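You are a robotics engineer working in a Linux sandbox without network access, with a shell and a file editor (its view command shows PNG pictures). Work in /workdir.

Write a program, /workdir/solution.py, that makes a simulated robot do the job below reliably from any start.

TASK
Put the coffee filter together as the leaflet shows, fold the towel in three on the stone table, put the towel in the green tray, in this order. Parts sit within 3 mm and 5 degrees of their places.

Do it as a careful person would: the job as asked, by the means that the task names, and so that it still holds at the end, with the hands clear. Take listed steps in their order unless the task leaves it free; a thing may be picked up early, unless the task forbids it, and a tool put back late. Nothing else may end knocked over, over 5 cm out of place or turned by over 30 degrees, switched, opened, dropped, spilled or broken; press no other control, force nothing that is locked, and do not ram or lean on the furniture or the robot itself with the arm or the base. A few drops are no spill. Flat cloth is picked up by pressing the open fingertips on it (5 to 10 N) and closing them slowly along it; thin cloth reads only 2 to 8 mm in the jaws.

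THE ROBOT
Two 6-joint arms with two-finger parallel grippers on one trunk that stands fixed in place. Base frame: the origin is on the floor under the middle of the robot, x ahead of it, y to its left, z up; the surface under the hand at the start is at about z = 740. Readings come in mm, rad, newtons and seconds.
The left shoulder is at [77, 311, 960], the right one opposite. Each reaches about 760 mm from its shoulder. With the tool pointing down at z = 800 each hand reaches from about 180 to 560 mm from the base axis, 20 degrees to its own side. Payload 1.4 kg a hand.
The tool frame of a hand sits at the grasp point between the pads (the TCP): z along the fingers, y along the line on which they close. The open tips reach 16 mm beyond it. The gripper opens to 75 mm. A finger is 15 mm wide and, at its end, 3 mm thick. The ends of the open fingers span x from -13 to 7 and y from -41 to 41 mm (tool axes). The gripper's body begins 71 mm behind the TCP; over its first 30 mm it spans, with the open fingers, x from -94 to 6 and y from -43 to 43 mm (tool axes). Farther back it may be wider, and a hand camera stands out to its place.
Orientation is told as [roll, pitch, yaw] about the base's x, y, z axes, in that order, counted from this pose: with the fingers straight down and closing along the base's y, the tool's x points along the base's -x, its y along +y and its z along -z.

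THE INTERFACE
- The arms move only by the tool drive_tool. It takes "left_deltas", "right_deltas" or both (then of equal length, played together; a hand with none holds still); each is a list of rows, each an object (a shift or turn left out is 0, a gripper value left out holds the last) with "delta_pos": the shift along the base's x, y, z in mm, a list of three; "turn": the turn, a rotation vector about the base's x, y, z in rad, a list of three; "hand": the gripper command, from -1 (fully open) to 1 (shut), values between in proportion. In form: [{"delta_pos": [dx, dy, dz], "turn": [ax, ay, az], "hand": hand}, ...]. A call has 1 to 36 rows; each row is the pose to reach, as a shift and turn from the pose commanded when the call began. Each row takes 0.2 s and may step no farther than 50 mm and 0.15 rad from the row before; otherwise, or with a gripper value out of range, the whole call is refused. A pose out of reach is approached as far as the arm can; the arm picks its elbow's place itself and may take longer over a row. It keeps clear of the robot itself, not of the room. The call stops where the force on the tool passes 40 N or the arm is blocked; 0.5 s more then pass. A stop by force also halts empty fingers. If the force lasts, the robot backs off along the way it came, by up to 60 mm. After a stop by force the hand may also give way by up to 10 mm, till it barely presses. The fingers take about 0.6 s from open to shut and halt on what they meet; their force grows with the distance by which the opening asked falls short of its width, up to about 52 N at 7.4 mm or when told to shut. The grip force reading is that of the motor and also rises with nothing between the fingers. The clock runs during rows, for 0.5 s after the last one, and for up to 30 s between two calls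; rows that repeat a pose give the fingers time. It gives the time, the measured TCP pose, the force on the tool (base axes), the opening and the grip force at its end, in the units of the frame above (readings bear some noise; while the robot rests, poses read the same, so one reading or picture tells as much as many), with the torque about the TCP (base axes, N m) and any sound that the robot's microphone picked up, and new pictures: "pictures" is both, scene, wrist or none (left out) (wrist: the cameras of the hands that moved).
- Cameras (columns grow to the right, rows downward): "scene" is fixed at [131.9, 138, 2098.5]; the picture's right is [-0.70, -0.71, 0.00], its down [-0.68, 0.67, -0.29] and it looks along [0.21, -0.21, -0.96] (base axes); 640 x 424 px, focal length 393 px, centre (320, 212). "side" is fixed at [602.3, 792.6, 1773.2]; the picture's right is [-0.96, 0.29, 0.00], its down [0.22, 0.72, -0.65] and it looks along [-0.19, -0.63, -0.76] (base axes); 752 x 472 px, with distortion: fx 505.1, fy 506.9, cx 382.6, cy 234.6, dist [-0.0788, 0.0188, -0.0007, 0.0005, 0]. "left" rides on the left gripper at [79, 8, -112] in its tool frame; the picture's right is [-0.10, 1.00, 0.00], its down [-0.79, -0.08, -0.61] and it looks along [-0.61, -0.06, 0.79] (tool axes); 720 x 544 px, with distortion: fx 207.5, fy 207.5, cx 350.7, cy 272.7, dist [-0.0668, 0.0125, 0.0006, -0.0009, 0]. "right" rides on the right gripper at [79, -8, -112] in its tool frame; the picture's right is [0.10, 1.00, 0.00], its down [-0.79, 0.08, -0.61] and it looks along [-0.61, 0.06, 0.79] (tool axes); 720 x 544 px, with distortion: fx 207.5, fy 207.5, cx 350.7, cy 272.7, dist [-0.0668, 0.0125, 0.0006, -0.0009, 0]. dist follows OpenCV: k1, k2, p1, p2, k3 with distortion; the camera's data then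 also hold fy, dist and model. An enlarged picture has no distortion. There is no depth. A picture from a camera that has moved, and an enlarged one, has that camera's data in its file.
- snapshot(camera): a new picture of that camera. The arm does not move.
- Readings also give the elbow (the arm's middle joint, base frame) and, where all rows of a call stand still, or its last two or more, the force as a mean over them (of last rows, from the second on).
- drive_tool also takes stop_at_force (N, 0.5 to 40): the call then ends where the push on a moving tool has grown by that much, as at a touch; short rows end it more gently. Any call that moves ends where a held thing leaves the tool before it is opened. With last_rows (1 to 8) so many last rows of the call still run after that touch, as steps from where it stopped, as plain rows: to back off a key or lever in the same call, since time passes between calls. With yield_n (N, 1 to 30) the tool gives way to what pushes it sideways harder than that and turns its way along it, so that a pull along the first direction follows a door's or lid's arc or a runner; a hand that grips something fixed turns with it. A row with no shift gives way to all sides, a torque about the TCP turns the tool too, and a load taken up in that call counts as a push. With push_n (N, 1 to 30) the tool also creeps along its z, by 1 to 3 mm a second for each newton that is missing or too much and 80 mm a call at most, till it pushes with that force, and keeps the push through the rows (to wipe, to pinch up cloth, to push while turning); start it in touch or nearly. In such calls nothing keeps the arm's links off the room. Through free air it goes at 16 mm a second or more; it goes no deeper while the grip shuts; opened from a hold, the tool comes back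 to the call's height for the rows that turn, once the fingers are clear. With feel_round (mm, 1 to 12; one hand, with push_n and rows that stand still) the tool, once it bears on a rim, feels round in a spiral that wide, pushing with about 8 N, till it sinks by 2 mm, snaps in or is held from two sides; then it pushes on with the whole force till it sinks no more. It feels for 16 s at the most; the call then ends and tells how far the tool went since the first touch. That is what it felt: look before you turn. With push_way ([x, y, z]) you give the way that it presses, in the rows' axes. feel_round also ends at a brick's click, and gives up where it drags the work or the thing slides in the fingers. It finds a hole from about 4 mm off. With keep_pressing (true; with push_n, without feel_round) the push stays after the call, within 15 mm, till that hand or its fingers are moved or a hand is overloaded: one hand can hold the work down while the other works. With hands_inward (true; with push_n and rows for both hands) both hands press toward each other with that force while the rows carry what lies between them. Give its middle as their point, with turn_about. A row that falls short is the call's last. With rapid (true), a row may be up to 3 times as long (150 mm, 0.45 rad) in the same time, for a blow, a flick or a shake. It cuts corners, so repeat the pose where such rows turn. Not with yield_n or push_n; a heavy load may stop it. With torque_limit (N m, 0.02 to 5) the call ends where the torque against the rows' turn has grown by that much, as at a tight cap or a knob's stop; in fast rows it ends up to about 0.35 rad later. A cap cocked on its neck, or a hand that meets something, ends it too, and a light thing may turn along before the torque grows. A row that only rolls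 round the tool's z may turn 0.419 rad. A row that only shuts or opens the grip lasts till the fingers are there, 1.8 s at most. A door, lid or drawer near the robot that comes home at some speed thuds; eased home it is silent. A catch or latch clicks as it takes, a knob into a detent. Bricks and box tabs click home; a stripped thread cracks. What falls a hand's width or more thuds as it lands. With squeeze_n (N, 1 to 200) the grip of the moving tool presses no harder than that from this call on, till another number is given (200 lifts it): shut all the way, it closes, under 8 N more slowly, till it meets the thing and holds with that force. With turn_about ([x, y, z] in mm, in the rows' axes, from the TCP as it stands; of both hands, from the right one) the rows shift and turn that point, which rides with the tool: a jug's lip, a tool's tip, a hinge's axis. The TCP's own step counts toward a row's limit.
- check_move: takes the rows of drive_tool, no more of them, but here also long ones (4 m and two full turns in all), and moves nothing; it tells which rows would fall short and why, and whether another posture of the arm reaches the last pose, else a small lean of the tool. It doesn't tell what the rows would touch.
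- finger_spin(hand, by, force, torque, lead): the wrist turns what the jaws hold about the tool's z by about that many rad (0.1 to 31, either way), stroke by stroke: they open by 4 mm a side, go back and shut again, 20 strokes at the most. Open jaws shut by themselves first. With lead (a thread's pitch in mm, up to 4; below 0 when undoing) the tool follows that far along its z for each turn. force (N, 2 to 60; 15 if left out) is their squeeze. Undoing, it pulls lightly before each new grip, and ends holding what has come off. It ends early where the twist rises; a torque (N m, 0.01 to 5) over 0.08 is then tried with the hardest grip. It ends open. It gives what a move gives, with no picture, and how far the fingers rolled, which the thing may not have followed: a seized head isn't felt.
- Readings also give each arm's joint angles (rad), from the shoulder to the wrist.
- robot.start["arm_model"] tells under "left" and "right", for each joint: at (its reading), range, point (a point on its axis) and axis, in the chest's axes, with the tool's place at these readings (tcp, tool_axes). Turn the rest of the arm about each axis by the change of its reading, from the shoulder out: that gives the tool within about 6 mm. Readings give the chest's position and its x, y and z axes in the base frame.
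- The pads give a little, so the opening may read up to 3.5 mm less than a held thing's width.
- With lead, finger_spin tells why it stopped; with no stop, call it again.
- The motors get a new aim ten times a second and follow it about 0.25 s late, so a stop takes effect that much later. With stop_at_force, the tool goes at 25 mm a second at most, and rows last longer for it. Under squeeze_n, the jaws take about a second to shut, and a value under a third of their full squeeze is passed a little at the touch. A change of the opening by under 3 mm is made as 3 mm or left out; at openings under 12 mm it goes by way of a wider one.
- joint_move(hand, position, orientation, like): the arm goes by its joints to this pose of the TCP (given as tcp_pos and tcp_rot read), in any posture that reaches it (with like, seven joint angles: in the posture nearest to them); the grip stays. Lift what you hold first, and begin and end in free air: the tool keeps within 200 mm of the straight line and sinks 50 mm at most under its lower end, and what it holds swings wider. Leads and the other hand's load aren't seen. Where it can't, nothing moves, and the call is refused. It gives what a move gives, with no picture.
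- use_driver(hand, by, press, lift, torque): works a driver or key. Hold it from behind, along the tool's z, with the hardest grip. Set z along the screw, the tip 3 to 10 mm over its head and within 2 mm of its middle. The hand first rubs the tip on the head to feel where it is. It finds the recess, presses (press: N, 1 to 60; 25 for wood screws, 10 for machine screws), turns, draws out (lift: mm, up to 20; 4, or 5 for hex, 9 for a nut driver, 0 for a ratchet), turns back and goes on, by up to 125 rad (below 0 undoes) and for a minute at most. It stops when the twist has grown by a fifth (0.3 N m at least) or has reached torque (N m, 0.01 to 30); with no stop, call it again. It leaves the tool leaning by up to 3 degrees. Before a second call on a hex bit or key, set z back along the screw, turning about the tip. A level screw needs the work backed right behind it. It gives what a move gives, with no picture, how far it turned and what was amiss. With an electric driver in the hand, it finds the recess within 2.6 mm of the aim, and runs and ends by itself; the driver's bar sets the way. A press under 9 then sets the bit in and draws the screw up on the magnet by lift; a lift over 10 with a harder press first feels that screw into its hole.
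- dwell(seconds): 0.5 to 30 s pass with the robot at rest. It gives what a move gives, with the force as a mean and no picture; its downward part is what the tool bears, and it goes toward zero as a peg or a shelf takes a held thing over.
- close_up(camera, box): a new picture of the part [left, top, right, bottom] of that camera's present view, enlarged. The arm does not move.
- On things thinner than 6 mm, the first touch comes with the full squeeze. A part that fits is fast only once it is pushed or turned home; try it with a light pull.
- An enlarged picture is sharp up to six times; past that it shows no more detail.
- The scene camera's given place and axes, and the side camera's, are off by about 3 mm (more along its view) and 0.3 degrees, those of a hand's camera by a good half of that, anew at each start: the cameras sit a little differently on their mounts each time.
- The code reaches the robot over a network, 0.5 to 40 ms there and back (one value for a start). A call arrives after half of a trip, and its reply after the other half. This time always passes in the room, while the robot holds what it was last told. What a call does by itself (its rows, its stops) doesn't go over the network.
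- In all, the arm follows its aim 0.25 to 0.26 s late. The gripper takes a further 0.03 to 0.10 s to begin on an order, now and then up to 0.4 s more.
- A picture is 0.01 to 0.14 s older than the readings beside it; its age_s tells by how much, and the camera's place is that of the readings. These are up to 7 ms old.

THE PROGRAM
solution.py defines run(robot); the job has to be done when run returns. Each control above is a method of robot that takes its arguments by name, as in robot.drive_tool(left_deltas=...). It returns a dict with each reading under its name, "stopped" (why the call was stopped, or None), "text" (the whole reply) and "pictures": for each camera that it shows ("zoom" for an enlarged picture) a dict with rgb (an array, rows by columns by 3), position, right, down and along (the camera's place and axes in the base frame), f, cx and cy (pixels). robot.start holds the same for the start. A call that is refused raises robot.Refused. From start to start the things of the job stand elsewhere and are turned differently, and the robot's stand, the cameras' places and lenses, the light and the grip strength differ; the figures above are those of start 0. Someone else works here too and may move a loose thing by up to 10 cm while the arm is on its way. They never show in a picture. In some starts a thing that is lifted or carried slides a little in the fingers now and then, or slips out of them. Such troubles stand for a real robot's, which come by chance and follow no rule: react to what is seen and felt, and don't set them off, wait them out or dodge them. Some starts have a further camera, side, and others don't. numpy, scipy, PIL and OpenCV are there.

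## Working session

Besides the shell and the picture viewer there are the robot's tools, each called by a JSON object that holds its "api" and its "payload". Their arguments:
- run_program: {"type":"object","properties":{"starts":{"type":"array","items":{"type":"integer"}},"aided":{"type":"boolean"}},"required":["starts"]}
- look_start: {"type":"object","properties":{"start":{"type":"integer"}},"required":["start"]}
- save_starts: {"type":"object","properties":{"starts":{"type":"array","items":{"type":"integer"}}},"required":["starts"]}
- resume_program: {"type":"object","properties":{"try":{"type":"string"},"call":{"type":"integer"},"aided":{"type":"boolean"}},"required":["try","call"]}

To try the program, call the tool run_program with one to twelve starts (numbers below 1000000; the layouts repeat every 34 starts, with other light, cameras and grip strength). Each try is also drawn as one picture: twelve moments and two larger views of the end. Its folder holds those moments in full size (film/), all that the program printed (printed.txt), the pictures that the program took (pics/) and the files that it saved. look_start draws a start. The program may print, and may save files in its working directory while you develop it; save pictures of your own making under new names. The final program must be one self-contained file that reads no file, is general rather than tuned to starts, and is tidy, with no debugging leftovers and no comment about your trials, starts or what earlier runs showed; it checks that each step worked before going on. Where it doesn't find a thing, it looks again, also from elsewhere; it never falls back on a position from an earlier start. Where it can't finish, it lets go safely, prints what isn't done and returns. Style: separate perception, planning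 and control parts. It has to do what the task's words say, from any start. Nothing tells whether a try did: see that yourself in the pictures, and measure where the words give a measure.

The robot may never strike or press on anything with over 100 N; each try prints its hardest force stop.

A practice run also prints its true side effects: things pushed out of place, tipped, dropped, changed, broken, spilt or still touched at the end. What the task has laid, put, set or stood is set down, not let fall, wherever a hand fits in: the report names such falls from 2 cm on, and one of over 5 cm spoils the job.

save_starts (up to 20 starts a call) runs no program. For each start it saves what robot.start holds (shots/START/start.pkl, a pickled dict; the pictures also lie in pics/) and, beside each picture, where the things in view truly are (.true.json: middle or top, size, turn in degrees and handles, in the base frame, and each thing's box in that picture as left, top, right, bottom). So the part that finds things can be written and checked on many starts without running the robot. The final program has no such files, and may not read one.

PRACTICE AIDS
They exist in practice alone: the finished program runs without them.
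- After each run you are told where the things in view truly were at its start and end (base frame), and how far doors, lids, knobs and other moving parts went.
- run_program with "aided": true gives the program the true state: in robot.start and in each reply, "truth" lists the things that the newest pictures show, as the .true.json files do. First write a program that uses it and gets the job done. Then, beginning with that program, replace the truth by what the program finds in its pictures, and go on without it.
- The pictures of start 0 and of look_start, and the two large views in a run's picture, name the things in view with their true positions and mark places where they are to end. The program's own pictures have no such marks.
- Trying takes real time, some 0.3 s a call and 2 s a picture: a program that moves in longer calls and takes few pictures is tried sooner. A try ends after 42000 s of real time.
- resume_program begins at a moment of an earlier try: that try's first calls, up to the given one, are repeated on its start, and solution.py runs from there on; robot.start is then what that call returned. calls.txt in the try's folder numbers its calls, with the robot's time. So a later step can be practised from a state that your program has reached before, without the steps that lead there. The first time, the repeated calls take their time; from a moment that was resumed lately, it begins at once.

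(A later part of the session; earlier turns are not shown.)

```bash
cd /workdir; cat src/a_head.py src/f_plan.py src/h_job.py src/n_run.py
```

```text
"""Assemble the coffee filter, fold the towel in three and lay it in the green tray.

Lengths are in mm, angles in rad, and places in the robot's base frame.
"""
import copy
import itertools

import cv2
import numpy as np
from scipy import ndimage
from scipy.spatial.transform import Rotation

TABLE_Z = 740.0
BOARD_SIZE, BOARD_Z = (300.0, 130.0), TABLE_Z + 8
TRAY_SIZE, TRAY_RIM_Z, TRAY_FLOOR_Z = (340.0, 180.0), TABLE_Z + 22, TABLE_Z + 4
TOWEL_LENGTH, TOWEL_WIDTH = 380.0, 280.0
FULL_OPENING, FINGERTIP = 75.0, np.array([-3.0, 0.0, 16.0])
SIDES = ("left", "right")
UP = np.array([0.0, 0.0, 1.0])


class Failure(Exception):
    """A step could not be done."""


# ======================================================================== planning: ways for the hands

CAMERA = np.array([79.0, 0.0, -112.0])
HAND_BALLS = np.array([(-3, 0, 5), (-25, 0, -30), (-42, 0, -114), CAMERA, (-44, 0, -150), (-44, 0, -200),
                       (-44, 0, -240)], float)
BALL_RADII = np.array([30, 35, 65, 28, 42, 45, 45, 40, 40, 40, 40, 42], float)
TRAVEL_Z = 935.0


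def arm_balls(arm, position, axes):
    """The middles of the balls that cover the hand, its camera and the forearm."""
    hand = position[..., None, :] + np.swapaxes(axes @ HAND_BALLS.T, -1, -2)
    return np.concatenate([hand, arm.kinematics.forearm(position, axes)], axis=-2)


def arm_gap(arms, poses):
    """The least gap between the arms in these poses; an arm without poses stays where it is."""
    left, right = (arm_balls(arms[side], *poses.get(side, arms[side].aim)) for side in SIDES)
    gaps = np.linalg.norm(left[..., None, :] - right[..., None, :, :], axis=-1) - BALL_RADII - BALL_RADII[:, None]
    return np.nanmin(gaps)


def behind_arms(arms, eye, xy):
    """Which points on the table the arms hide from an eye."""
    rays = at(xy, TABLE_Z) - eye
    rays /= np.linalg.norm(rays, axis=-1, keepdims=True)
    hidden = np.zeros(rays.shape[:-1], bool)
    for arm in arms:
        upper_arm = np.linspace(*arm.kinematics.chain(arm.angles)[2][1:3], 5)
        for ball, radius in zip(np.r_[arm_balls(arm, *arm.pose), upper_arm] - eye, np.r_[BALL_RADII, 45, 45, 45, 55, 62]):
            hidden |= rays @ ball > np.sqrt(ball @ ball - radius ** 2)
    return hidden


def outside(*excesses):
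    """The distance from a box, given by how far a point lies beyond each of its faces."""
    excess = np.array(np.broadcast_arrays(*excesses))
    return np.linalg.norm(np.maximum(excess, 0), axis=0) + np.minimum(excess.max(axis=0), 0)


def table_frame(tray, board):
    """The part of the table that may be used. The tray and the board stand side by side along its front edge."""
    frame = Rect((tray.middle + board.middle) / 2, angle_of(board.middle - tray.middle) - np.pi / 2, 0, 0)
    return Rect(frame.point(65, 0), frame.angle, 500, norm(board.middle - tray.middle) + 500)


class Room:
    """The space on and over the table. Posts are what stands up from it: x, y, radius and top."""

    def __init__(self, table, tray, board, posts):
        self.table, self.tray, self.board, self.posts = table, tray, board, list(posts)

    def floor_space(self, xy):
        """How far points on the table are from its bounds and from all that stands on it."""
        return np.min([-self.table.distance(xy), self.tray.distance(xy), self.board.distance(xy),
                       self.post_space(xy)], axis=0)

    def finger_space(self, xy):
        """The same for a fingertip, which may also go into the tray but keeps wider of its rim."""
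        return np.min([-self.table.distance(xy), abs(self.tray.distance(xy) + 2) - 12, self.board.distance(xy),
                       self.post_space(xy)], axis=0)

    def post_space(self, xy):
        return np.min([np.linalg.norm(xy[..., :2] - post[:2], axis=-1) - post[2] for post in self.posts], axis=0)

    def ball_space(self, arm, balls):
        """The least gap between an arm's balls and the table, leaflet, walls, own stand and posts."""
        x, y, z = np.moveaxis(balls, -1, 0)
        along, across = np.moveaxis(self.table.local(balls), -1, 0)
        gaps = [z - TABLE_Z + 1000 * (np.arange(len(BALL_RADII)) < 2), 470 - along, outside(265 - along, z - 1020),
                across + self.table.width / 2 + 15, outside(x - 150, abs(y) - 420, z - 850)]
        for px, py, radius, top in self.posts + [(*arm.kinematics.base, 62.0, 1000.0)]:
            gaps.append(outside(np.hypot(x - px, y - py) - radius, z - top))
        return np.min(np.min(gaps, axis=0) - BALL_RADII, axis=-1)


def stance(xy, z, yaw, roll=0.0):
    """Where the fingertips are, and how the hand is turned and rolled; its tilt is left to the planner."""
    return np.array([xy[0], xy[1], z, yaw, roll], float)


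def at_height(place, z):
    """A stance over or under another."""
    return np.r_[place[:2], z, place[3:]]


class Route:
    """Tool poses that take the fingertips of one or both hands, in step, through their stances.

    lack is the most by which a pose falls short of room or reach. With an endless step only the
    stances themselves are judged.
    """

    TILTS = np.arange(-0.5, 1.31, 0.05)
    MARGIN = 14.0

    def __init__(self, room, arms, ways, step=45.0, best_tilt=0.1):
        self.room, self.arms, self.best_tilt = room, arms, best_tilt
        rows, first_tilts = {}, {}
        for side in ways:
            position, axes = arms[side].aim
            roll, pitch, yaw = angles_of(axes)
            rows[side], first_tilts[side] = [np.r_[position + axes @ FINGERTIP, yaw, roll]], -pitch
        for goals, size in zip(zip(*ways.values()), np.broadcast_to(step, len(next(iter(ways.values()))))):
            moves = [goal - rows[side][-1] for side, goal in zip(ways, goals)]
            count = int(np.ceil(max(max(norm(move[:3]) / size, 375 * norm(move[3:]) / size, 0.5) for move in moves)))
            for side, move in zip(ways, moves):
                rows[side] += [rows[side][-1] + move * (i + 1) / count for i in range(count)]
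        self.poses, self.tilts, self.lack = {}, {}, 0.0
        for side in ways:
            self.choose_tilts(side, np.array(rows[side][1:]), first_tilts[side], 1000 / np.max(step))
        self.arm_gap = arm_gap(arms, self.poses)
        self.lack = max(self.lack, min(self.MARGIN + 3, arm_gap(arms, {}) - 3) - self.arm_gap)

    def choose_tilts(self, side, stances, first, stiffness):
        """The smoothest outward tilts near the best one with which the arm reaches the stances and keeps clear."""
        arm = self.arms[side]
        axes = attitude(stances[:, 4:], -self.TILTS, stances[:, 3:4])
        positions = stances[:, None, :3] - axes @ FINGERTIP
        lack = np.nan_to_num(np.maximum(self.MARGIN - self.room.ball_space(arm, arm_balls(arm, positions, axes)), 0))
        lack += 3.0 * ~arm.reaches(positions, axes) + 100.0 * ~arm.reaches(positions, axes, 0.0)
        change = stiffness * (self.TILTS[:, None] - self.TILTS) ** 2
        total, links = stiffness * (self.TILTS - first) ** 2, []
        for cost in 10 * lack + abs(self.TILTS - self.best_tilt):
            links.append(np.argmin(total + change, axis=1))
            total = np.min(total + change, axis=1) + cost
        chosen = [int(total.argmin())]
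        for link in links[:0:-1]:
            chosen.insert(0, link[chosen[0]])
        index = np.arange(len(stances)), np.array(chosen)
        self.poses[side], self.tilts[side] = (positions[index], axes[index]), self.TILTS[chosen]
        self.lack = max(self.lack, float(lack[index].max()))

    def paths(self, openings=None):
        return {side: [(p, r, openings and openings[side]) for p, r in zip(*poses)]
                for side, poses in self.poses.items()}


# ======================================================================== the job: common steps

SAFE_Z = TRAVEL_Z + FINGERTIP[2]


class Bench:
    """The rig and what is known of the table."""

    def __init__(self, rig):
        self.rig = rig
        self.table, self.slabs, self.posts, self.table_colours = None, {}, [], {}

    @property
    def room(self):
        return Room(self.table, self.slab("tray"), self.slab("board"), self.posts)

    def slab(self, name):
        return Rect(self.slabs[name][:2], self.slabs[name][2], *SLABS[name][0])

    def find_again(self, view):
        """Follow the tray and the board to where a scene picture shows them; tells whether one has moved."""
        moved = False
        for name in SLABS:
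            place = find_slab(view, name)
            if place is not None and self.slab(name).distance(Rect(place[:2], place[2], *SLABS[name][0]).corners()).max() > 5:
                self.slabs[name], moved = place, True
        return moved

    def rest_pose(self, side):
        arm = self.rig.arms[side]
        return at(arm.kinematics.base + [115, 30 * arm.sign], 1030), attitude(0.0, -0.35, 0.0)

    def way_up(self, side):
        """A pose straight above the hand, clear of all that stands on the table."""
        arm = self.rig.arms[side]
        position, axes = arm.aim
        if position[2] >= SAFE_Z:
            return position, axes
        return np.array([max(position[0], 270.0), position[1], SAFE_Z]), axes

    def park(self, sides=SIDES):
        """Draw the hands back over the platform, out of the scene camera's view of the table."""
        for _ in range(4):
            away = [side for side in sides if norm(self.rig.arms[side].aim[0] - self.rest_pose(side)[0]) > 20]
            if not away or self.rig.move_all({side: [self.way_up(side), self.rest_pose(side)] for side in away}, 46.0):
                return
            self.part_hands()

    def part_hands(self):
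        """Move the hands apart, each as far as it has room, when they are in each other's way."""
        apart = unit((self.rig.arms["left"].pose[0] - self.rig.arms["right"].pose[0]) * [1, 1, 0])
        for side, arm in self.rig.arms.items():
            position, axes = arm.pose
            way = 30 * arm.sign * apart + 8 * UP
            if self.table is None or self.room.ball_space(arm, arm_balls(arm, position + way, axes)) > 5:
                self.rig.shift(side, way)

    def survey_poses(self, side):
        """Varied hand poses from which the camera sees the tray and the board."""
        arm = self.rig.arms[side]
        middle = np.mean([place[:2] for place in self.slabs.values()], axis=0)
        bearing = np.clip(arm.kinematics.bearing(middle), -0.85, 0.85)
        poses = []
        for swing, reach, z, tilt, turn in ((0.0, 290, 960, 0.05, 0.35), (-0.45, 330, 885, 0.0, -0.3),
                                            (-0.4, 420, 900, 0.0, 0.6), (-0.15, 510, 930, 0.4, 0.9),
                                            (0.1, 490, 940, 0.35, -0.1), (0.15, 400, 885, -0.1, -0.4),
                                            (0.1, 340, 900, 0.0, 0.8)):
            direction = bearing - arm.sign * swing
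            position = at(arm.kinematics.base + reach * heading(direction), z)
            position[0] = max(position[0], 280.0)
            yaw = direction + arm.sign * turn
            tilt = max(tilt, arm.least_tilt(position, yaw, margin=0.15))
            if tilt < 1.0:
                poses.append((position, attitude(0.0, -tilt, yaw)))
        return poses

    def find_slabs(self, scene):
        """Where the tray and the board roughly are: in a scene picture, or else as the hands see them."""
        self.slabs = {name: find_slab(scene, name) for name in SLABS}
        for side, arm in self.rig.arms.items():
            lost = [name for name in SLABS if self.slabs[name] is None]
            if lost:
                self.rig.move(side, at(arm.kinematics.base + [300, 0], 1080), attitude(0.0, -0.4, 0.0), step=46.0)
                view = self.rig.picture(side)
                self.slabs.update({name: find_slab(view, name) for name in lost})
                self.park([side])
        if any(place is None for place in self.slabs.values()):
            raise Failure("the tray or the board is not to be seen")

    def hand_shots(self, side):
        """Pictures from a hand's camera, each with the side, the joint readings and the friction's lean."""
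        arm, shots = self.rig.arms[side], []
        for pose in self.survey_poses(side):
            self.rig.move(side, *pose, step=46.0)
            shots.append((self.rig.raw_picture(side), side, arm.joints, arm.lean))
        self.table_colours[side] = np.median([table_colour(shot[0]) for shot in shots], axis=0)
        self.park([side])
        return shots

    def calibrate(self):
        """Find the tray and the board, and with them the errors of the arms and the scene camera."""
        rig = self.rig
        self.park()
        for _ in range(3):
            scene = rig.raw_picture("scene")
            self.table_colours["scene"] = table_colour(scene)
            self.find_slabs(scene)
            errors, rig.scene_error, self.slabs, misfit = calibrate(
                {side: arm.kinematics for side, arm in rig.arms.items()}, [scene],
                self.hand_shots("left") + self.hand_shots("right"), self.slabs)
            if all(len(gaps) > 30 and np.median(gaps) < 1.5 for gaps in misfit.values()):
                break
        else:
            raise Failure("the cameras do not agree on where things are")
        for side, arm in rig.arms.items():
            arm.errors = errors[side]
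            arm.aim = arm.pose
        self.table = table_frame(self.slab("tray"), self.slab("board"))


# ======================================================================== the whole job

def run(robot):
    bench = Bench(Rig(robot))
    to_do = ["put the coffee filter together", "fold the towel and put it in the tray"]
    try:
        bench.calibrate()
        coffee_filter = FilterJob(bench)
        coffee_filter.run()
        to_do.pop(0)
        TowelJob(bench).run()
        to_do = ["keep the coffee filter together"]
        coffee_filter.confirm()
        to_do = []
    except Failure as failure:
        print(f"Not done: {'; '.join(to_do)}. Reason: {failure}.")
    try:
        bench.park()
    except Failure as failure:
        print(f"The hands could not be drawn back: {failure}.")
```

```bash
cd /workdir; cat src/dd_parts.py src/fa_plan_filter.py
```

```text
# ======================================================================== perception: the filter's parts

class Kind:
    """A part's measures, from its foot: its round top face, its grip and its seat above the cup's foot."""

    def __init__(self, name, radius, level, height, grip_width, grip_level, seat):
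        self.name, self.radius, self.level, self.height = name, radius, level, height
        self.grip_width, self.grip_level, self.seat = grip_width, grip_level, seat


CUP = Kind("cup", 27.25, 58.0, 58.0, 56.0, 38.0, 0.0)
CHAMBER = Kind("chamber", 27.25, 68.0, 68.0, 56.0, 48.0, 51.0)
PLUNGER = Kind("plunger", 22.35, 3.0, 50.0, 13.0, 46.0, 58.0)
LID = Kind("lid", 27.25, 8.0, 26.0, 16.0, 21.0, 112.0)
TUBES, BORE = (CUP, CHAMBER), 25.7


class Part:
    """A part in its place: the middle of its round top face, and its axis."""

    def __init__(self, kind, centre, axis=UP, seen=0.0):
        self.kind, self.centre, self.axis, self.seen = kind, np.array(centre, float), unit(axis), seen

    @property
    def tilt(self):
        return float(np.arccos(np.clip(self.axis[2], -1, 1)))

    @property
    def lowest(self):
        return self.point(0)[2] - 24 * np.sin(self.tilt)

    def point(self, level):
        return self.centre + (level - self.kind.level) * self.axis

    def moved(self, turn, shift):
        return Part(self.kind, turn @ self.centre + shift, turn @ self.axis, self.seen)

    def post(self):
        """An upright cylinder round the part: x, y, radius and top."""
        slant = np.sin(self.tilt)
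        return (*self.point(self.kind.height / 2)[:2], self.kind.radius + slant * self.kind.height / 2,
                self.point(self.kind.height)[2] + slant * self.kind.radius)


class Sight:
    """A picture of steel parts. Their tops mirror the bluish ceiling, and the tubes are dark inside."""

    def __init__(self, view, table):
        colours = Colours(view, table, 1.0)
        self.view = view
        self.shine = np.clip((colours.blue - colours.red) / 0.15, -0.3, 1.5) * (1 - colours.tray)
        self.dark = -np.log(colours.relative.mean(axis=-1) + 0.03) / 2

    def discs(self, middle):
        """The rays from the camera to the round steel faces near a place, the clearest first."""
        grid = Grid(middle, 280, 2.0)
        shine = np.clip(1.5 * sample(self.shine, grid.pixels(self.view, BOARD_Z + 35)), 0, 1)
        radii = np.hypot(*np.mgrid[-19:20, -19:20]) * grid.step
        inside, ring = (cv2.filter2D(shine, -1, (mask / mask.sum()).astype(np.float32))
                        for mask in (radii < 23, (radii > 31) & (radii < 38)))
        score, rays = cv2.GaussianBlur(inside - 1.2 * ring, (0, 0), 2), []
        while score.max() > 0.2 and len(rays) < 7:
            cell = cv2.minMaxLoc(score)[3]
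            rays.append(unit(at(grid.world(cell), BOARD_Z + 35) - self.view.position))
            cv2.circle(score, cell, 19, 0, -1)
        return rays

    def shows_knob(self, plunger):
        """Whether the round edge of the plunger's knob shows against the smooth inside of the chamber."""
        spokes = at(heading(np.arange(24) * np.pi / 12), 0)[:, None] * np.arange(4.0, 7.6, 0.5)[:, None]
        rings = (plunger.point(PLUNGER.height) + at(shift, 0) + spokes
                 for shift in itertools.product(range(-5, 6), repeat=2))
        return any(np.percentile(np.ptp(sample(self.dark, self.view.project(ring)), axis=1), 15) > 0.1 for ring in rings)

    def track(self, guess, reach, depth, slant, arc=np.pi, bore=False):
        """A part fitted to the edge of its top face, or of its bore, on the arc that faces the camera.

        The guess may be off by reach sideways, depth along its axis and slant in tilt.
        """
        view, cue, radius = (self.view, self.dark, BORE) if bore else (self.view, self.shine, guess.kind.radius)
        x = first = np.r_[guess.centre, guess.axis[:2] / guess.axis[2]]
        angles = np.linspace(-arc, arc, 90, endpoint=False)[:, None]

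        def misfit(x):
            axis = unit([x[3], x[4], 1])
            hits = view.position + rays * ((x[:3] - view.position) @ axis / (rays @ axis))[:, None]
            return np.linalg.norm(hits - x[:3], axis=1) - radius

        for search in np.geomspace(reach, 1.2, 4):
            axis = unit([x[3], x[4], 1])
            aside = unit(np.cross(axis, view.position - x[:3]))
            spokes = np.cos(angles) * np.cross(aside, axis) + np.sin(angles) * aside
            radii = radius + np.arange(-search - 1, search + 1, 0.1)
            pixels = view.project(x[:3] + spokes[:, None] * radii[:, None])
            sums = np.cumsum(sample(cue, pixels), axis=1) / 10
            inner, outer = sums[:, 10:-10] - sums[:, :-20], sums[:, 20:] - sums[:, 10:-10]
            drop = (inner - outer) * soft((inner - 0.25) / 0.3)
            good = (drop.max(axis=1) > 0.22) & view.sees(x[:3] + radius * spokes, 8)
            if good.sum() < 12:
                return Part(guess.kind, guess.centre, guess.axis)
            rays = view.rays(pixels[good, drop.argmax(axis=1)[good] + 10])
            x = fit(misfit, x, first, [reach, reach, depth, slant, slant], search / 5, 4)
        return Part(guess.kind, x[:3], [x[3], x[4], 1], float(np.sum(abs(misfit(x)) < 0.35)) / len(angles))


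# ======================================================================== planning: the filter

PAD = np.array([-2.0, 0.0, 9.0])
CLEARANCE = 35.0
PLATFORM_X, PLATFORM_Z = 175.0, 858.0


def jaw_width(kind):
    return min(kind.grip_width + 22, FULL_OPENING)


def slips(held):
    """Where a part, given in the tool's frame, may be after it has slid or swung between the pads."""
    for slide, swing in itertools.product((0, 7, 14, 21), (0, -0.25, 0.25, -0.5, 0.5)):
        turn = rotation([0, swing, 0])
        yield held.moved(turn, PAD - turn @ (PAD + slide * held.axis))


def is_firm(held):
    """Whether a part, given in the tool's frame, still lies deep enough between the pads."""
    return (PAD - held.point(held.kind.grip_level)) @ held.axis < 9


def post_gap(points, posts):
    """The distance of points from the posts and from the robot's platform."""
    x, y, z = np.moveaxis(points, -1, 0)
    gaps = [outside(np.hypot(x - px, y - py) - radius, z - top) for px, py, radius, top in posts]
    return np.min(gaps + [outside(x - PLATFORM_X, z - PLATFORM_Z)], axis=0)


def hand_gap(position, axes, opening, posts):
    """The least gap round a hand with its jaws at this opening."""
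    half = opening / 2
    balls = np.array([(-3, half + 1, 9, 8), (-5, half + 2, -10, 11), (-10, half + 2, -38, 17), (-22, half + 2, -22, 12),
                      (-45, half + 2, -48, 16), (-20, 25, -88, 24), (-72, 25, -88, 24), (-42, 0, -125, 62),
                      (*CAMERA, 28)])
    balls = np.r_[balls, balls * [1, -1, 1, 1]]
    middles = position[..., None, :] + np.swapaxes(axes @ balls[:, :3].T, -1, -2)
    return np.min(post_gap(middles, posts) - balls[:, 3], axis=-1)


def in_sight(position, axes, point, posts):
    """Whether the camera of a hand in this pose has a free view of a point."""
    eye = position + axes @ CAMERA
    ray = point + (eye - point)[..., None, :] * np.linspace(0.1, 0.9, 17)[:, None]
    return post_gap(ray, [post for post in posts if norm(point[:2] - post[:2]) > 20]).min(axis=-1) > 3


class FilterPlanner:
    """Chooses the cup's site, and how the hand is turned to take and to set each part."""

    TILTS = np.arange(-0.6, 1.11, 0.1)[:, None]
    TURNS = np.linspace(-1.8, 1.8, 19)

    def __init__(self, room, arms):
        self.room, self.arms, self.board = room, arms, room.board
        self.arm = min(arms.values(), key=lambda arm: norm(arm.kinematics.base - room.board.middle))

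    def holds(self, part, others, lift):
        """Hand attitudes on a part, by tilt and turn, and the worth of each from its seat up to lift."""
        yaws = self.arm.kinematics.bearing(part.centre) + self.TURNS
        axes = turn_onto(UP, part.axis) @ attitude(0.0, -self.TILTS, yaws)
        worth, posts = [], [other.post() for other in others]
        for level in (0.0, lift):
            position = part.point(part.kind.grip_level + level) - axes @ PAD
            space = np.nan_to_num(self.room.ball_space(self.arm, arm_balls(self.arm, position, axes)))
            room = np.minimum(hand_gap(position, axes, jaw_width(part.kind), posts), space - 3)
            worth.append(np.where(self.arm.reaches(position, axes) & (room > 0), np.minimum(room, 12), -np.inf))
        return axes, (np.min(worth, axis=0) + 6 * in_sight(position, axes, part.centre, posts)
                      - 20 * abs(self.TILTS - 0.3) - 2 * abs(self.TURNS))

    def grasps(self, part, goal, others):
        """Pairs of attitudes in which the hand takes a part and sets it in its goal, the best first."""
        under = [other for other in others if norm((other.centre - goal.centre)[:2]) < 20]
        entry = max([other.point(other.kind.height)[2] - goal.point(0)[2] for other in under] + [0.0])
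        take, take_worth = self.holds(part, others, CLEARANCE)
        give, give_worth = self.holds(goal, [other for other in others if other not in under], entry + CLEARANCE)
        worth = take_worth + give_worth.max(axis=1, keepdims=True)
        if under:
            worth[(self.TILTS[:, 0] < 0.15) | (self.TILTS[:, 0] > (0.75 if part.kind is CHAMBER else 0.55))] = -np.inf
        order = zip(*np.unravel_index(np.argsort(-worth, axis=None), worth.shape))
        return [(take[i, j], give[i, give_worth[i].argmax()]) for i, j in order if np.isfinite(worth[i, j])]

    def standing(self, kind, xy):
        return Part(kind, at(xy, (BOARD_Z if self.board.distance(xy) < 0 else TABLE_Z) + kind.level))

    def likeness(self, part, foot):
        """How well a fit shows, and how well its height suits a part with its foot so high over the ground."""
        ground = part.point(0) - foot * UP
        on_board = (part.tilt < 0.07 or foot) and self.board.distance(ground) < 3
        error = part.lowest - foot - (BOARD_Z if on_board else TABLE_Z)
        return part.seen - (error / 12) ** 2 - (part.tilt > 0.5)

    def stands_firm(self, cup):
        """Whether the cup stands level and clear of the board's edge, even if it is nudged outward."""
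        outward = heading(self.arm.kinematics.bearing(cup.centre))
        edges = self.board.distance(cup.point(0)[:2] + np.outer([0, 10], outward))
        return cup.tilt < 0.06 and (edges.max() < -14 or edges.min() > 30)

    def can_build(self, cup, others):
        """Whether the hand can set the other parts on the cup where it stands."""
        tilts = abs(self.TILTS[:, 0] - 0.35) < 0.2
        return self.stands_firm(cup) and all(
            np.isfinite(self.holds(seated(kind, cup), others, CLEARANCE + 25)[1][tilts]).any() for kind in (CHAMBER, LID))

    def drawback(self, cup):
        """How far a site is from the arm's steadiest reach, and how much it is in the towel's way."""
        xy = cup.point(0)[:2]
        lane_side = np.sign(self.board.local(self.room.tray.middle)[1])
        return max(abs(norm(xy - self.arm.kinematics.base) - 360) - 50, 0) + max(lane_side * self.board.local(xy)[1], 0)

    def spots(self, part, others):
        """A part as it would stand on the free spots of the board, the nearest or, for the cup, the best first."""
        spots = [self.standing(part.kind, xy) for xy in self.board.point(*np.mgrid[-125:126:8, -40:41:8].reshape(2, -1))
                 if all(norm(xy - other.post()[:2]) > other.post()[2] + part.kind.radius + 15 for other in others)]
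        return sorted(spots, key=lambda spot: norm((spot.point(0) - part.point(0))[:2])
                      + (8 * self.drawback(spot) - 2 * min(-self.board.distance(spot.centre), 35) if part.kind is CUP else 0))

    def look_routes(self, point, z, others):
        """Routes to poses from which the hand's camera looks down on a point at a slant, from several sides."""
        bearing, posts = self.arm.kinematics.bearing(point), [other.post() for other in others]
        for turn in (0, 0.8, -0.8, 1.5, -1.5):
            for back in (10, 60, -30, 110):
                way = [stance(point[:2] - back * heading(bearing + turn), z, bearing + turn)]
                route = Route(self.room, self.arms, {self.arm.side: way}, 45.0, 0.25)
                if route.lack <= 0 and in_sight(*(poses[-1] for poses in route.poses[self.arm.side]), point, posts):
                    yield route
                    break


def seated(kind, cup):
    """A part of this kind in its place on the cup."""
    return Part(kind, cup.point(kind.seat + kind.level), cup.axis)
```

```bash
cd /workdir; cat src/l_filter_job.py
```

```text
# ======================================================================== the job: the filter

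def best_worth(row):
    return max(map(by_worth, row.values()), default=-np.inf)


class FilterJob:
    """Stack the chamber on the cup, lower the plunger into it and put the lid on."""

    ORDER = (CUP, CHAMBER, PLUNGER, LID)
    TOPS = (None, CUP, CHAMBER, CHAMBER, LID)
    COCKED = 0.11

    def __init__(self, bench):
        self.bench, self.rig = bench, bench.rig
        self.planner = FilterPlanner(bench.room, self.rig.arms)
        self.arm = self.planner.arm
        self.side = self.arm.side
        self.loose, self.cup, self.built, self.sited, self.carried = {}, None, 0, False, None

    def run(self):
        troubles = 0
        for _ in range(16):
            try:
                if not self.loose:
                    self.survey()
                if self.built < 4 and not self.advance():
                    self.loose = {}
            except Failure:
                self.put_down()
                self.loose, troubles = {}, troubles + 1
                if troubles > 2:
                    raise
            if self.built == 4:
                self.bench.posts = [self.top().post()]
                return
        raise Failure(f"the {self.ORDER[self.built].name} does not go into its place")

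    def confirm(self):
        """See that the stack still stands whole, and put its lid back if that has come off."""
        top = self.top()
        if not any(self.in_place(LID, self.look_at(top, 9.0)) for _ in self.viewpoints(top.centre, 3)):
            self.loose, self.built = {}, 3
            self.run()

    def advance(self):
        """Bring the next part to its place, or nearer to it; tells whether all is still known."""
        planner, part = self.planner, self.loose.get(self.ORDER[self.built])
        if part is None:
            return False
        others = self.others(part.kind)
        if part.kind is CUP:
            fit_to_build = planner.can_build(part, others)
            limit = np.inf if not fit_to_build else -1 if self.sited else planner.drawback(part) - 25
            move = self.relocation(part, lambda spot: planner.drawback(spot) < limit and planner.can_build(spot, others))
            if move or not fit_to_build:
                self.sited = True
                return self.relocate(part, move)
            self.book(part)
            return True
        goal = seated(part.kind, self.cup)
        attitudes = self.grasp(part, goal)
        if attitudes is None:
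            return self.relocate(part, self.relocation(part, lambda spot: len(planner.grasps(spot, goal, others)) > 8))
        return self.add(part, *attitudes)

    # ---- what stands where

    def top(self):
        return seated(self.TOPS[self.built], self.cup)

    def others(self, kind):
        return [part for part in self.loose.values() if part.kind is not kind] + ([self.top()] if self.built else [])

    def safe_z(self):
        return max([part.post()[3] for part in self.others(None)] + [BOARD_Z + CHAMBER.height + 8]) + 22

    def restack(self, top):
        """Take the place of the whole stack from that of its top part."""
        self.cup = Part(CUP, top.point(CUP.level - top.kind.seat), top.axis)

    def book(self, top):
        self.loose.pop(self.ORDER[self.built], None)
        self.built += 1
        self.restack(top)

    def look(self, middle, radius):
        return Sight(self.rig.close_up(self.side, around(middle, radius)), self.bench.table_colours[self.side])

    def look_at(self, part, reach):
        return self.look(part.centre, part.kind.radius + reach + 12).track(part, reach, 4.0, 0.1)

    def viewpoints(self, point, count):
        """Take the hand to one place after another from which it sees a point."""
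        for route in itertools.islice(self.planner.look_routes(point, self.safe_z() + 25, self.others(None)), count):
            if self.rig.play(route.paths({self.side: FULL_OPENING})):
                yield

    def sightings(self):
        """Rays to round steel faces: from the scene camera, then from the hand at several places."""
        board, colours = self.planner.board, self.bench.table_colours
        self.bench.park()
        sight = Sight(self.rig.close_up("scene", around(at(board.middle, BOARD_Z), 250)), colours["scene"])
        yield sight.view.position, sight.discs(board.middle)
        for along in (-110, 0, 110):
            for _ in self.viewpoints(at(board.point(along, 0), BOARD_Z + 70), 1):
                sight = Sight(self.rig.picture(self.side), colours[self.side])
                yield sight.view.position, sight.discs(board.middle)

    def identify(self, eye, ray, roles):
        """For each role (a kind and the height of its foot), the worth and the fit of the round face on a ray."""
        guesses = [Part(kind, eye + ray * (BOARD_Z - 2 + foot + kind.level - eye[2]) / ray[2]) for kind, foot in roles]
        middle = np.mean([guess.centre for guess in guesses], axis=0)
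        rows = []
        for _ in self.viewpoints(middle, 3):
            sight = self.look(middle, 80)
            fits = [sight.track(guess, 11.0, 8.0, 0.25) for guess in guesses]
            rows.append({role: (self.planner.likeness(part, role[1]), part) for role, part in zip(roles, fits)})
            if best_worth(rows[-1]) > 0.6 or len(rows) > 1 and max(part.seen for part in fits) < 0.15:
                break
        return max(rows, key=best_worth, default={})

    def roles(self, built):
        """What is to be seen when so many parts are in place: the loose ones and the top of the stack."""
        top = [(self.TOPS[built], self.TOPS[built].seat)] if built else []
        return [(kind, 0.0) for kind in self.ORDER[built:]] + top

    def survey(self):
        """Find the loose parts and the stack, on which the next part may have come to lie."""
        states = [self.built, self.built + 1] if self.built > 1 else [0, 2] if self.built else [0]
        roles, rows = list(dict.fromkeys(role for built in states for role in self.roles(built))), []
        for eye, rays in self.sightings():
            for ray in rays:
                if any(norm(np.cross(max(row.values(), key=by_worth)[1].centre - eye, ray)) < 22 for row in rows):
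                    continue
                row = self.identify(eye, ray, roles)
                if best_worth(row) > 0.3:
                    rows.append(row)
                    if self.adopt(states[0], rows):
                        return
            if self.adopt(states[-1], rows):
                return
        raise Failure("a part of the filter is not to be found upright")

    def adopt(self, built, rows):
        """Take it that so many parts are in place, if the faces found bear that out."""
        roles = self.roles(built)
        choices = [[row[role] for row, role in zip(order, roles)] for order in itertools.permutations(rows, len(roles))]
        best = max(choices, key=lambda choice: sum(map(by_worth, choice)), default=None)
        if best is None or min(map(by_worth, best)) < 0.2:
            return False
        parts = [part for _, part in best]
        cocked = built and parts[-1].kind is CHAMBER and parts[-1].tilt > self.COCKED
        if cocked or built > self.built and not self.in_place(self.ORDER[built - 1], parts[-1]):
            if self.ORDER[built - 1] is PLUNGER and not cocked:
                return False
            self.built = 1 if cocked else self.built
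            self.loose, self.cup = {part.kind: part for part in parts}, self.planner.standing(CUP, parts[-1].point(0))
            return True
        self.loose, self.built = {part.kind: part for part in parts[:4 - built]}, built
        if built:
            self.restack(parts[-1])
        return True

    def in_place(self, kind, top):
        """Whether the part just added sits right, judged by a fit to the top of the stack."""
        ground = max(self.planner.standing(CUP, top.centre).point(0)[2], self.cup.point(0)[2])
        slant = min(top.tilt, max(norm(top.axis - self.cup.axis), top.tilt - 0.05))
        if top.seen < 0.5 or slant > 0.06 or top.point(-top.kind.seat)[2] > ground + 5:
            return False
        if kind is not PLUNGER:
            return True
        plunger = Part(PLUNGER, top.point(PLUNGER.seat + PLUNGER.level - CHAMBER.seat), top.axis)
        return any(self.look(top.centre, 45).shows_knob(plunger) for _ in self.viewpoints(top.centre, 2))

    # ---- handling

    def pad(self):
        position, axes = self.arm.pose
        return position + axes @ PAD

    def placed(self, held):
        position, axes = self.arm.pose
        return held.moved(axes, position)

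    def gripped(self, part):
        position, axes = self.arm.pose
        return part.moved(axes.T, -axes.T @ position)

    def holding(self, kind):
        return abs(self.arm.opening - kind.grip_width + 1.5) < 4

    def travel(self, position, axes, hanging, opening=None):
        """Go over all parts to a pose, with something that hangs this far below the TCP."""
        z = self.safe_z() + hanging
        start, first_axes = self.arm.aim
        poses = [(at(start, max(z, start[2])), first_axes), (at(position, max(z, position[2])), axes, opening),
                 (position, axes)]
        return self.rig.play({self.side: through(self.arm.aim, poses)})

    def pick(self, part, axes):
        """Take a part and lift it; gives it in the tool's frame, or None."""
        kind, rig, side = part.kind, self.rig, self.side
        self.travel(part.point(kind.height + 22) - axes @ PAD, axes, 20, jaw_width(kind))
        found = self.look_at(part, 9.0)
        if found.seen < 0.5:
            rig.shift(side, (self.safe_z() + 25 - self.pad()[2]) * UP)
            fits = (self.look_at(part, 9.0) for _ in self.viewpoints(part.centre, 2))
            found = next((other for other in fits if other.seen >= 0.5), None)
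            if found is None:
                return None
            self.travel(found.point(kind.height + 22) - axes @ PAD, axes, 20, jaw_width(kind))
        rig.nudge(side, PAD, found.point(kind.height + 22), 1.5)
        rig.shift(side, found.point(kind.grip_level) - self.pad(), stop_at_force=12.0)
        rig.nudge(side, PAD, found.point(kind.grip_level), 1.2, 3)
        held, self.carried = self.gripped(found), kind
        rig.stand({side: [0.0]}, squeeze_n=20.0)
        rig.stand({side: [0.0] * 2}, squeeze_n=45.0)
        rig.shift(side, 20 * found.axis)
        held = self.in_hand(held, 5.0)
        if held is None or not is_firm(held):
            self.put_down()
            return None
        return held

    def in_hand(self, held, reach, sight=None):
        """The held part anew in the tool's frame, or None if the hand has lost it."""
        if not self.holding(held.kind):
            return None
        sight, bore = sight or self.look(self.placed(held).centre, 50), held.kind in TUBES
        found = sight.track(self.placed(held), reach, reach, reach / 30, bore=bore)
        if found.seen < 0.5 and bore:
            fits = [sight.track(self.placed(guess), 5.0, 5.0, 0.15, bore=True) for guess in slips(held)]
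            found = max([found] + [part for part in fits if part.seen > 0.5], key=lambda part: part.seen)
        return self.gripped(found) if found.seen > 0.35 else held

    def release(self, kind):
        """Open the fingers and draw them up, clear of all parts."""
        self.rig.stand({self.side: [20.0 if kind is PLUNGER else jaw_width(kind)] * 2})
        self.carried = None
        self.rig.shift(self.side, max(self.safe_z() + 12 - self.pad()[2], kind.height - kind.grip_level + 25) * UP)

    def put_down(self):
        """Lower what the hand still holds till it stands on something, and let go."""
        if self.carried:
            if self.holding(self.carried):
                self.rig.shift(self.side, (TABLE_Z + self.carried.grip_level - self.pad()[2]) * UP, stop_at_force=10.0)
            self.release(self.carried)

    def set_down(self, held, axes, goal):
        """Stand the held part on a free spot; tells whether it stands there."""
        if norm(goal.centre - self.placed(held).centre) > 70:
            self.travel(goal.point(32) - axes @ held.point(0), axes, held.kind.grip_level + 12)
            held = self.in_hand(held, 4.0) or held
        if self.holding(held.kind):
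            axes = turn_onto(axes @ held.axis, UP) @ axes
            self.rig.move(self.side, goal.point(14) - axes @ held.point(0), axes, step=15.0)
            self.rig.nudge(self.side, held.point(0), goal.point(10), 2.0)
            self.rig.shift(self.side, -13 * UP, stop_at_force=10.0)
        self.release(held.kind)
        self.loose[held.kind] = self.look_at(goal, 8.0)
        return self.loose[held.kind].seen > 0.5

    def grasp(self, part, goal):
        """The best attitudes for taking a part to its goal that the robot itself finds free, or None."""
        for take, give in self.planner.grasps(part, goal, self.others(part.kind))[:30]:
            grip = part.point(part.kind.grip_level - 3) - take @ PAD
            if self.rig.is_clear({self.side: [(at(grip, SAFE_Z), take, None), (grip, take, None)]}):
                return take, give
        return None

    def relocation(self, part, suits):
        """The first spot that suits a part, with the attitudes that take it there, or None."""
        spots = filter(suits, self.planner.spots(part, self.others(part.kind)))
        for spot in itertools.islice(spots, 0, 40, 4):
            attitudes = self.grasp(part, spot)
            if attitudes:
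                return spot, *attitudes
        return None

    def relocate(self, part, move):
        if move is None:
            raise Failure(f"the hand cannot bring the {part.kind.name} to a good place")
        spot, take, give = move
        held = self.pick(part, take)
        return held is not None and self.set_down(held, give, spot)

    def hover(self, held, axes, under, offset):
        """Bring the held part's foot to this offset from the stack's rim, and fit both anew.

        None stands for a part that is lost from the hand or from sight.
        """
        far = offset[2] > 15
        leeway = (9.0, 2.0, 0.01, 1.4) if far else (2.5, 0.7, 0.01, 1.1) if offset[2] > 0 else (3.0, 2.0, 0.03, 2.2)
        self.rig.move(self.side, under.centre + offset - axes @ held.point(0), axes, step=15.0)
        for _ in range(3):
            self.rig.nudge(self.side, held.point(0), under.centre + offset, 2.5 if far else 0.9)
            if not self.holding(held.kind):
                return None, under
            rise = max(offset[2] + held.kind.level, 0) / 2
            sight = self.look(under.centre + rise * UP, 44 + rise / 2)
            if far or held.kind is CHAMBER:
                held = self.in_hand(held, 4.0, sight)
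            under = sight.track(under, *leeway)
            if under.seen < 0.4 or far and under.tilt > self.COCKED or not is_firm(held):
                return held, None
            if far or norm((self.placed(held).point(0) - under.centre - offset)[:2]) < 1.0:
                break
        return held, under

    def slip_on(self, held, axes, under):
        """Lean the chamber or the lid, dip its low edge into the rim, sweep that to the wall and lower it."""
        out, up = unit(at(-axes[:2, 0], 0)), under.axis
        held, under = self.hover(held, rotation(0.09 * np.cross(UP, out)) @ axes, under, 6 * up - 4.5 * out)
        if held is not None and under is not None:
            for depth, ahead, tries in ((0.3, -4.5, 2), (1.0, 2.5, 4), (5.5, 2.5, 2)):
                self.rig.nudge(self.side, held.point(0), under.centre - depth * up + ahead * out, 1.3, tries)
            held = self.in_hand(held, 3.0)
        return held, under

    def lower_into(self, held, axes, under):
        """Lower the plunger down the middle of the chamber till it is just over the floor."""
        held, under = self.hover(held, axes, under, 5 * under.axis)
        if held is not None and under is not None:
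            floor = (PLUNGER.seat - CHAMBER.seat - CHAMBER.height) * under.axis
            self.rig.nudge(self.side, held.point(0), under.centre - 7 * under.axis, 1.5, 2)
            for depth in (0.5, 0.85, 0.85):
                way = under.centre + depth * floor - self.placed(held).point(0)
                if way[2] < -3:
                    self.rig.shift(self.side, way, stop_at_force=12.0)
            if (self.placed(held).point(0) - under.centre - floor)[2] < 15:
                held, found = self.hover(held, self.arm.aim[1], under, floor + 4 * under.axis)
                under = found or under
        return held, under

    def add(self, part, take, give):
        """Take a loose part and seat it on the stack; tells whether all is still known."""
        kind, held, under = part.kind, self.pick(part, take), self.top()
        if held is None:
            return False
        del self.loose[kind]
        self.travel(under.centre + 28 * UP - give @ held.point(0), give, kind.grip_level + 12)
        for attempt in range(5):
            held, under = self.hover(held, turn_onto(give @ held.axis, under.axis) @ give, under, 28 * UP)
            if held is None or under is None:
                break
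            self.restack(under)
            if self.built == 1 and attempt and not self.planner.stands_firm(self.cup):
                break
            insert = self.lower_into if kind is PLUNGER else self.slip_on
            held, under = insert(held, turn_onto(give @ held.axis, under.axis) @ give, under)
            if held is None or under is None:
                break
            self.restack(under)
            error = self.placed(held).point(0) - seated(kind, self.cup).point(0)
            ahead = error[:2] @ unit(-give[:2, 0])
            if error[2] < 8 if kind is PLUNGER else error[2] < 4.5 + attempt / 2 and ahead > -1:
                return self.leave(kind)
            self.rig.shift(self.side, (under.centre[2] + 20 - self.placed(held).point(0)[2]) * UP)
        spots = self.planner.spots(part, self.others(kind))
        if self.holding(kind) and spots:
            self.rig.shift(self.side, 25 * UP)
            self.set_down(held, take, spots[0])
        self.put_down()
        return False

    def leave(self, kind):
        """Let go of a part on the stack and see how it sits; one that sits badly counts as loose again."""
        self.release(kind)
        top = self.look_at(seated(self.TOPS[self.built + 1], self.cup), 9.0)
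        if self.in_place(kind, top):
            self.book(top)
            return True
        self.loose[kind] = top
        return top.seen > 0.5 and kind is not PLUNGER
```

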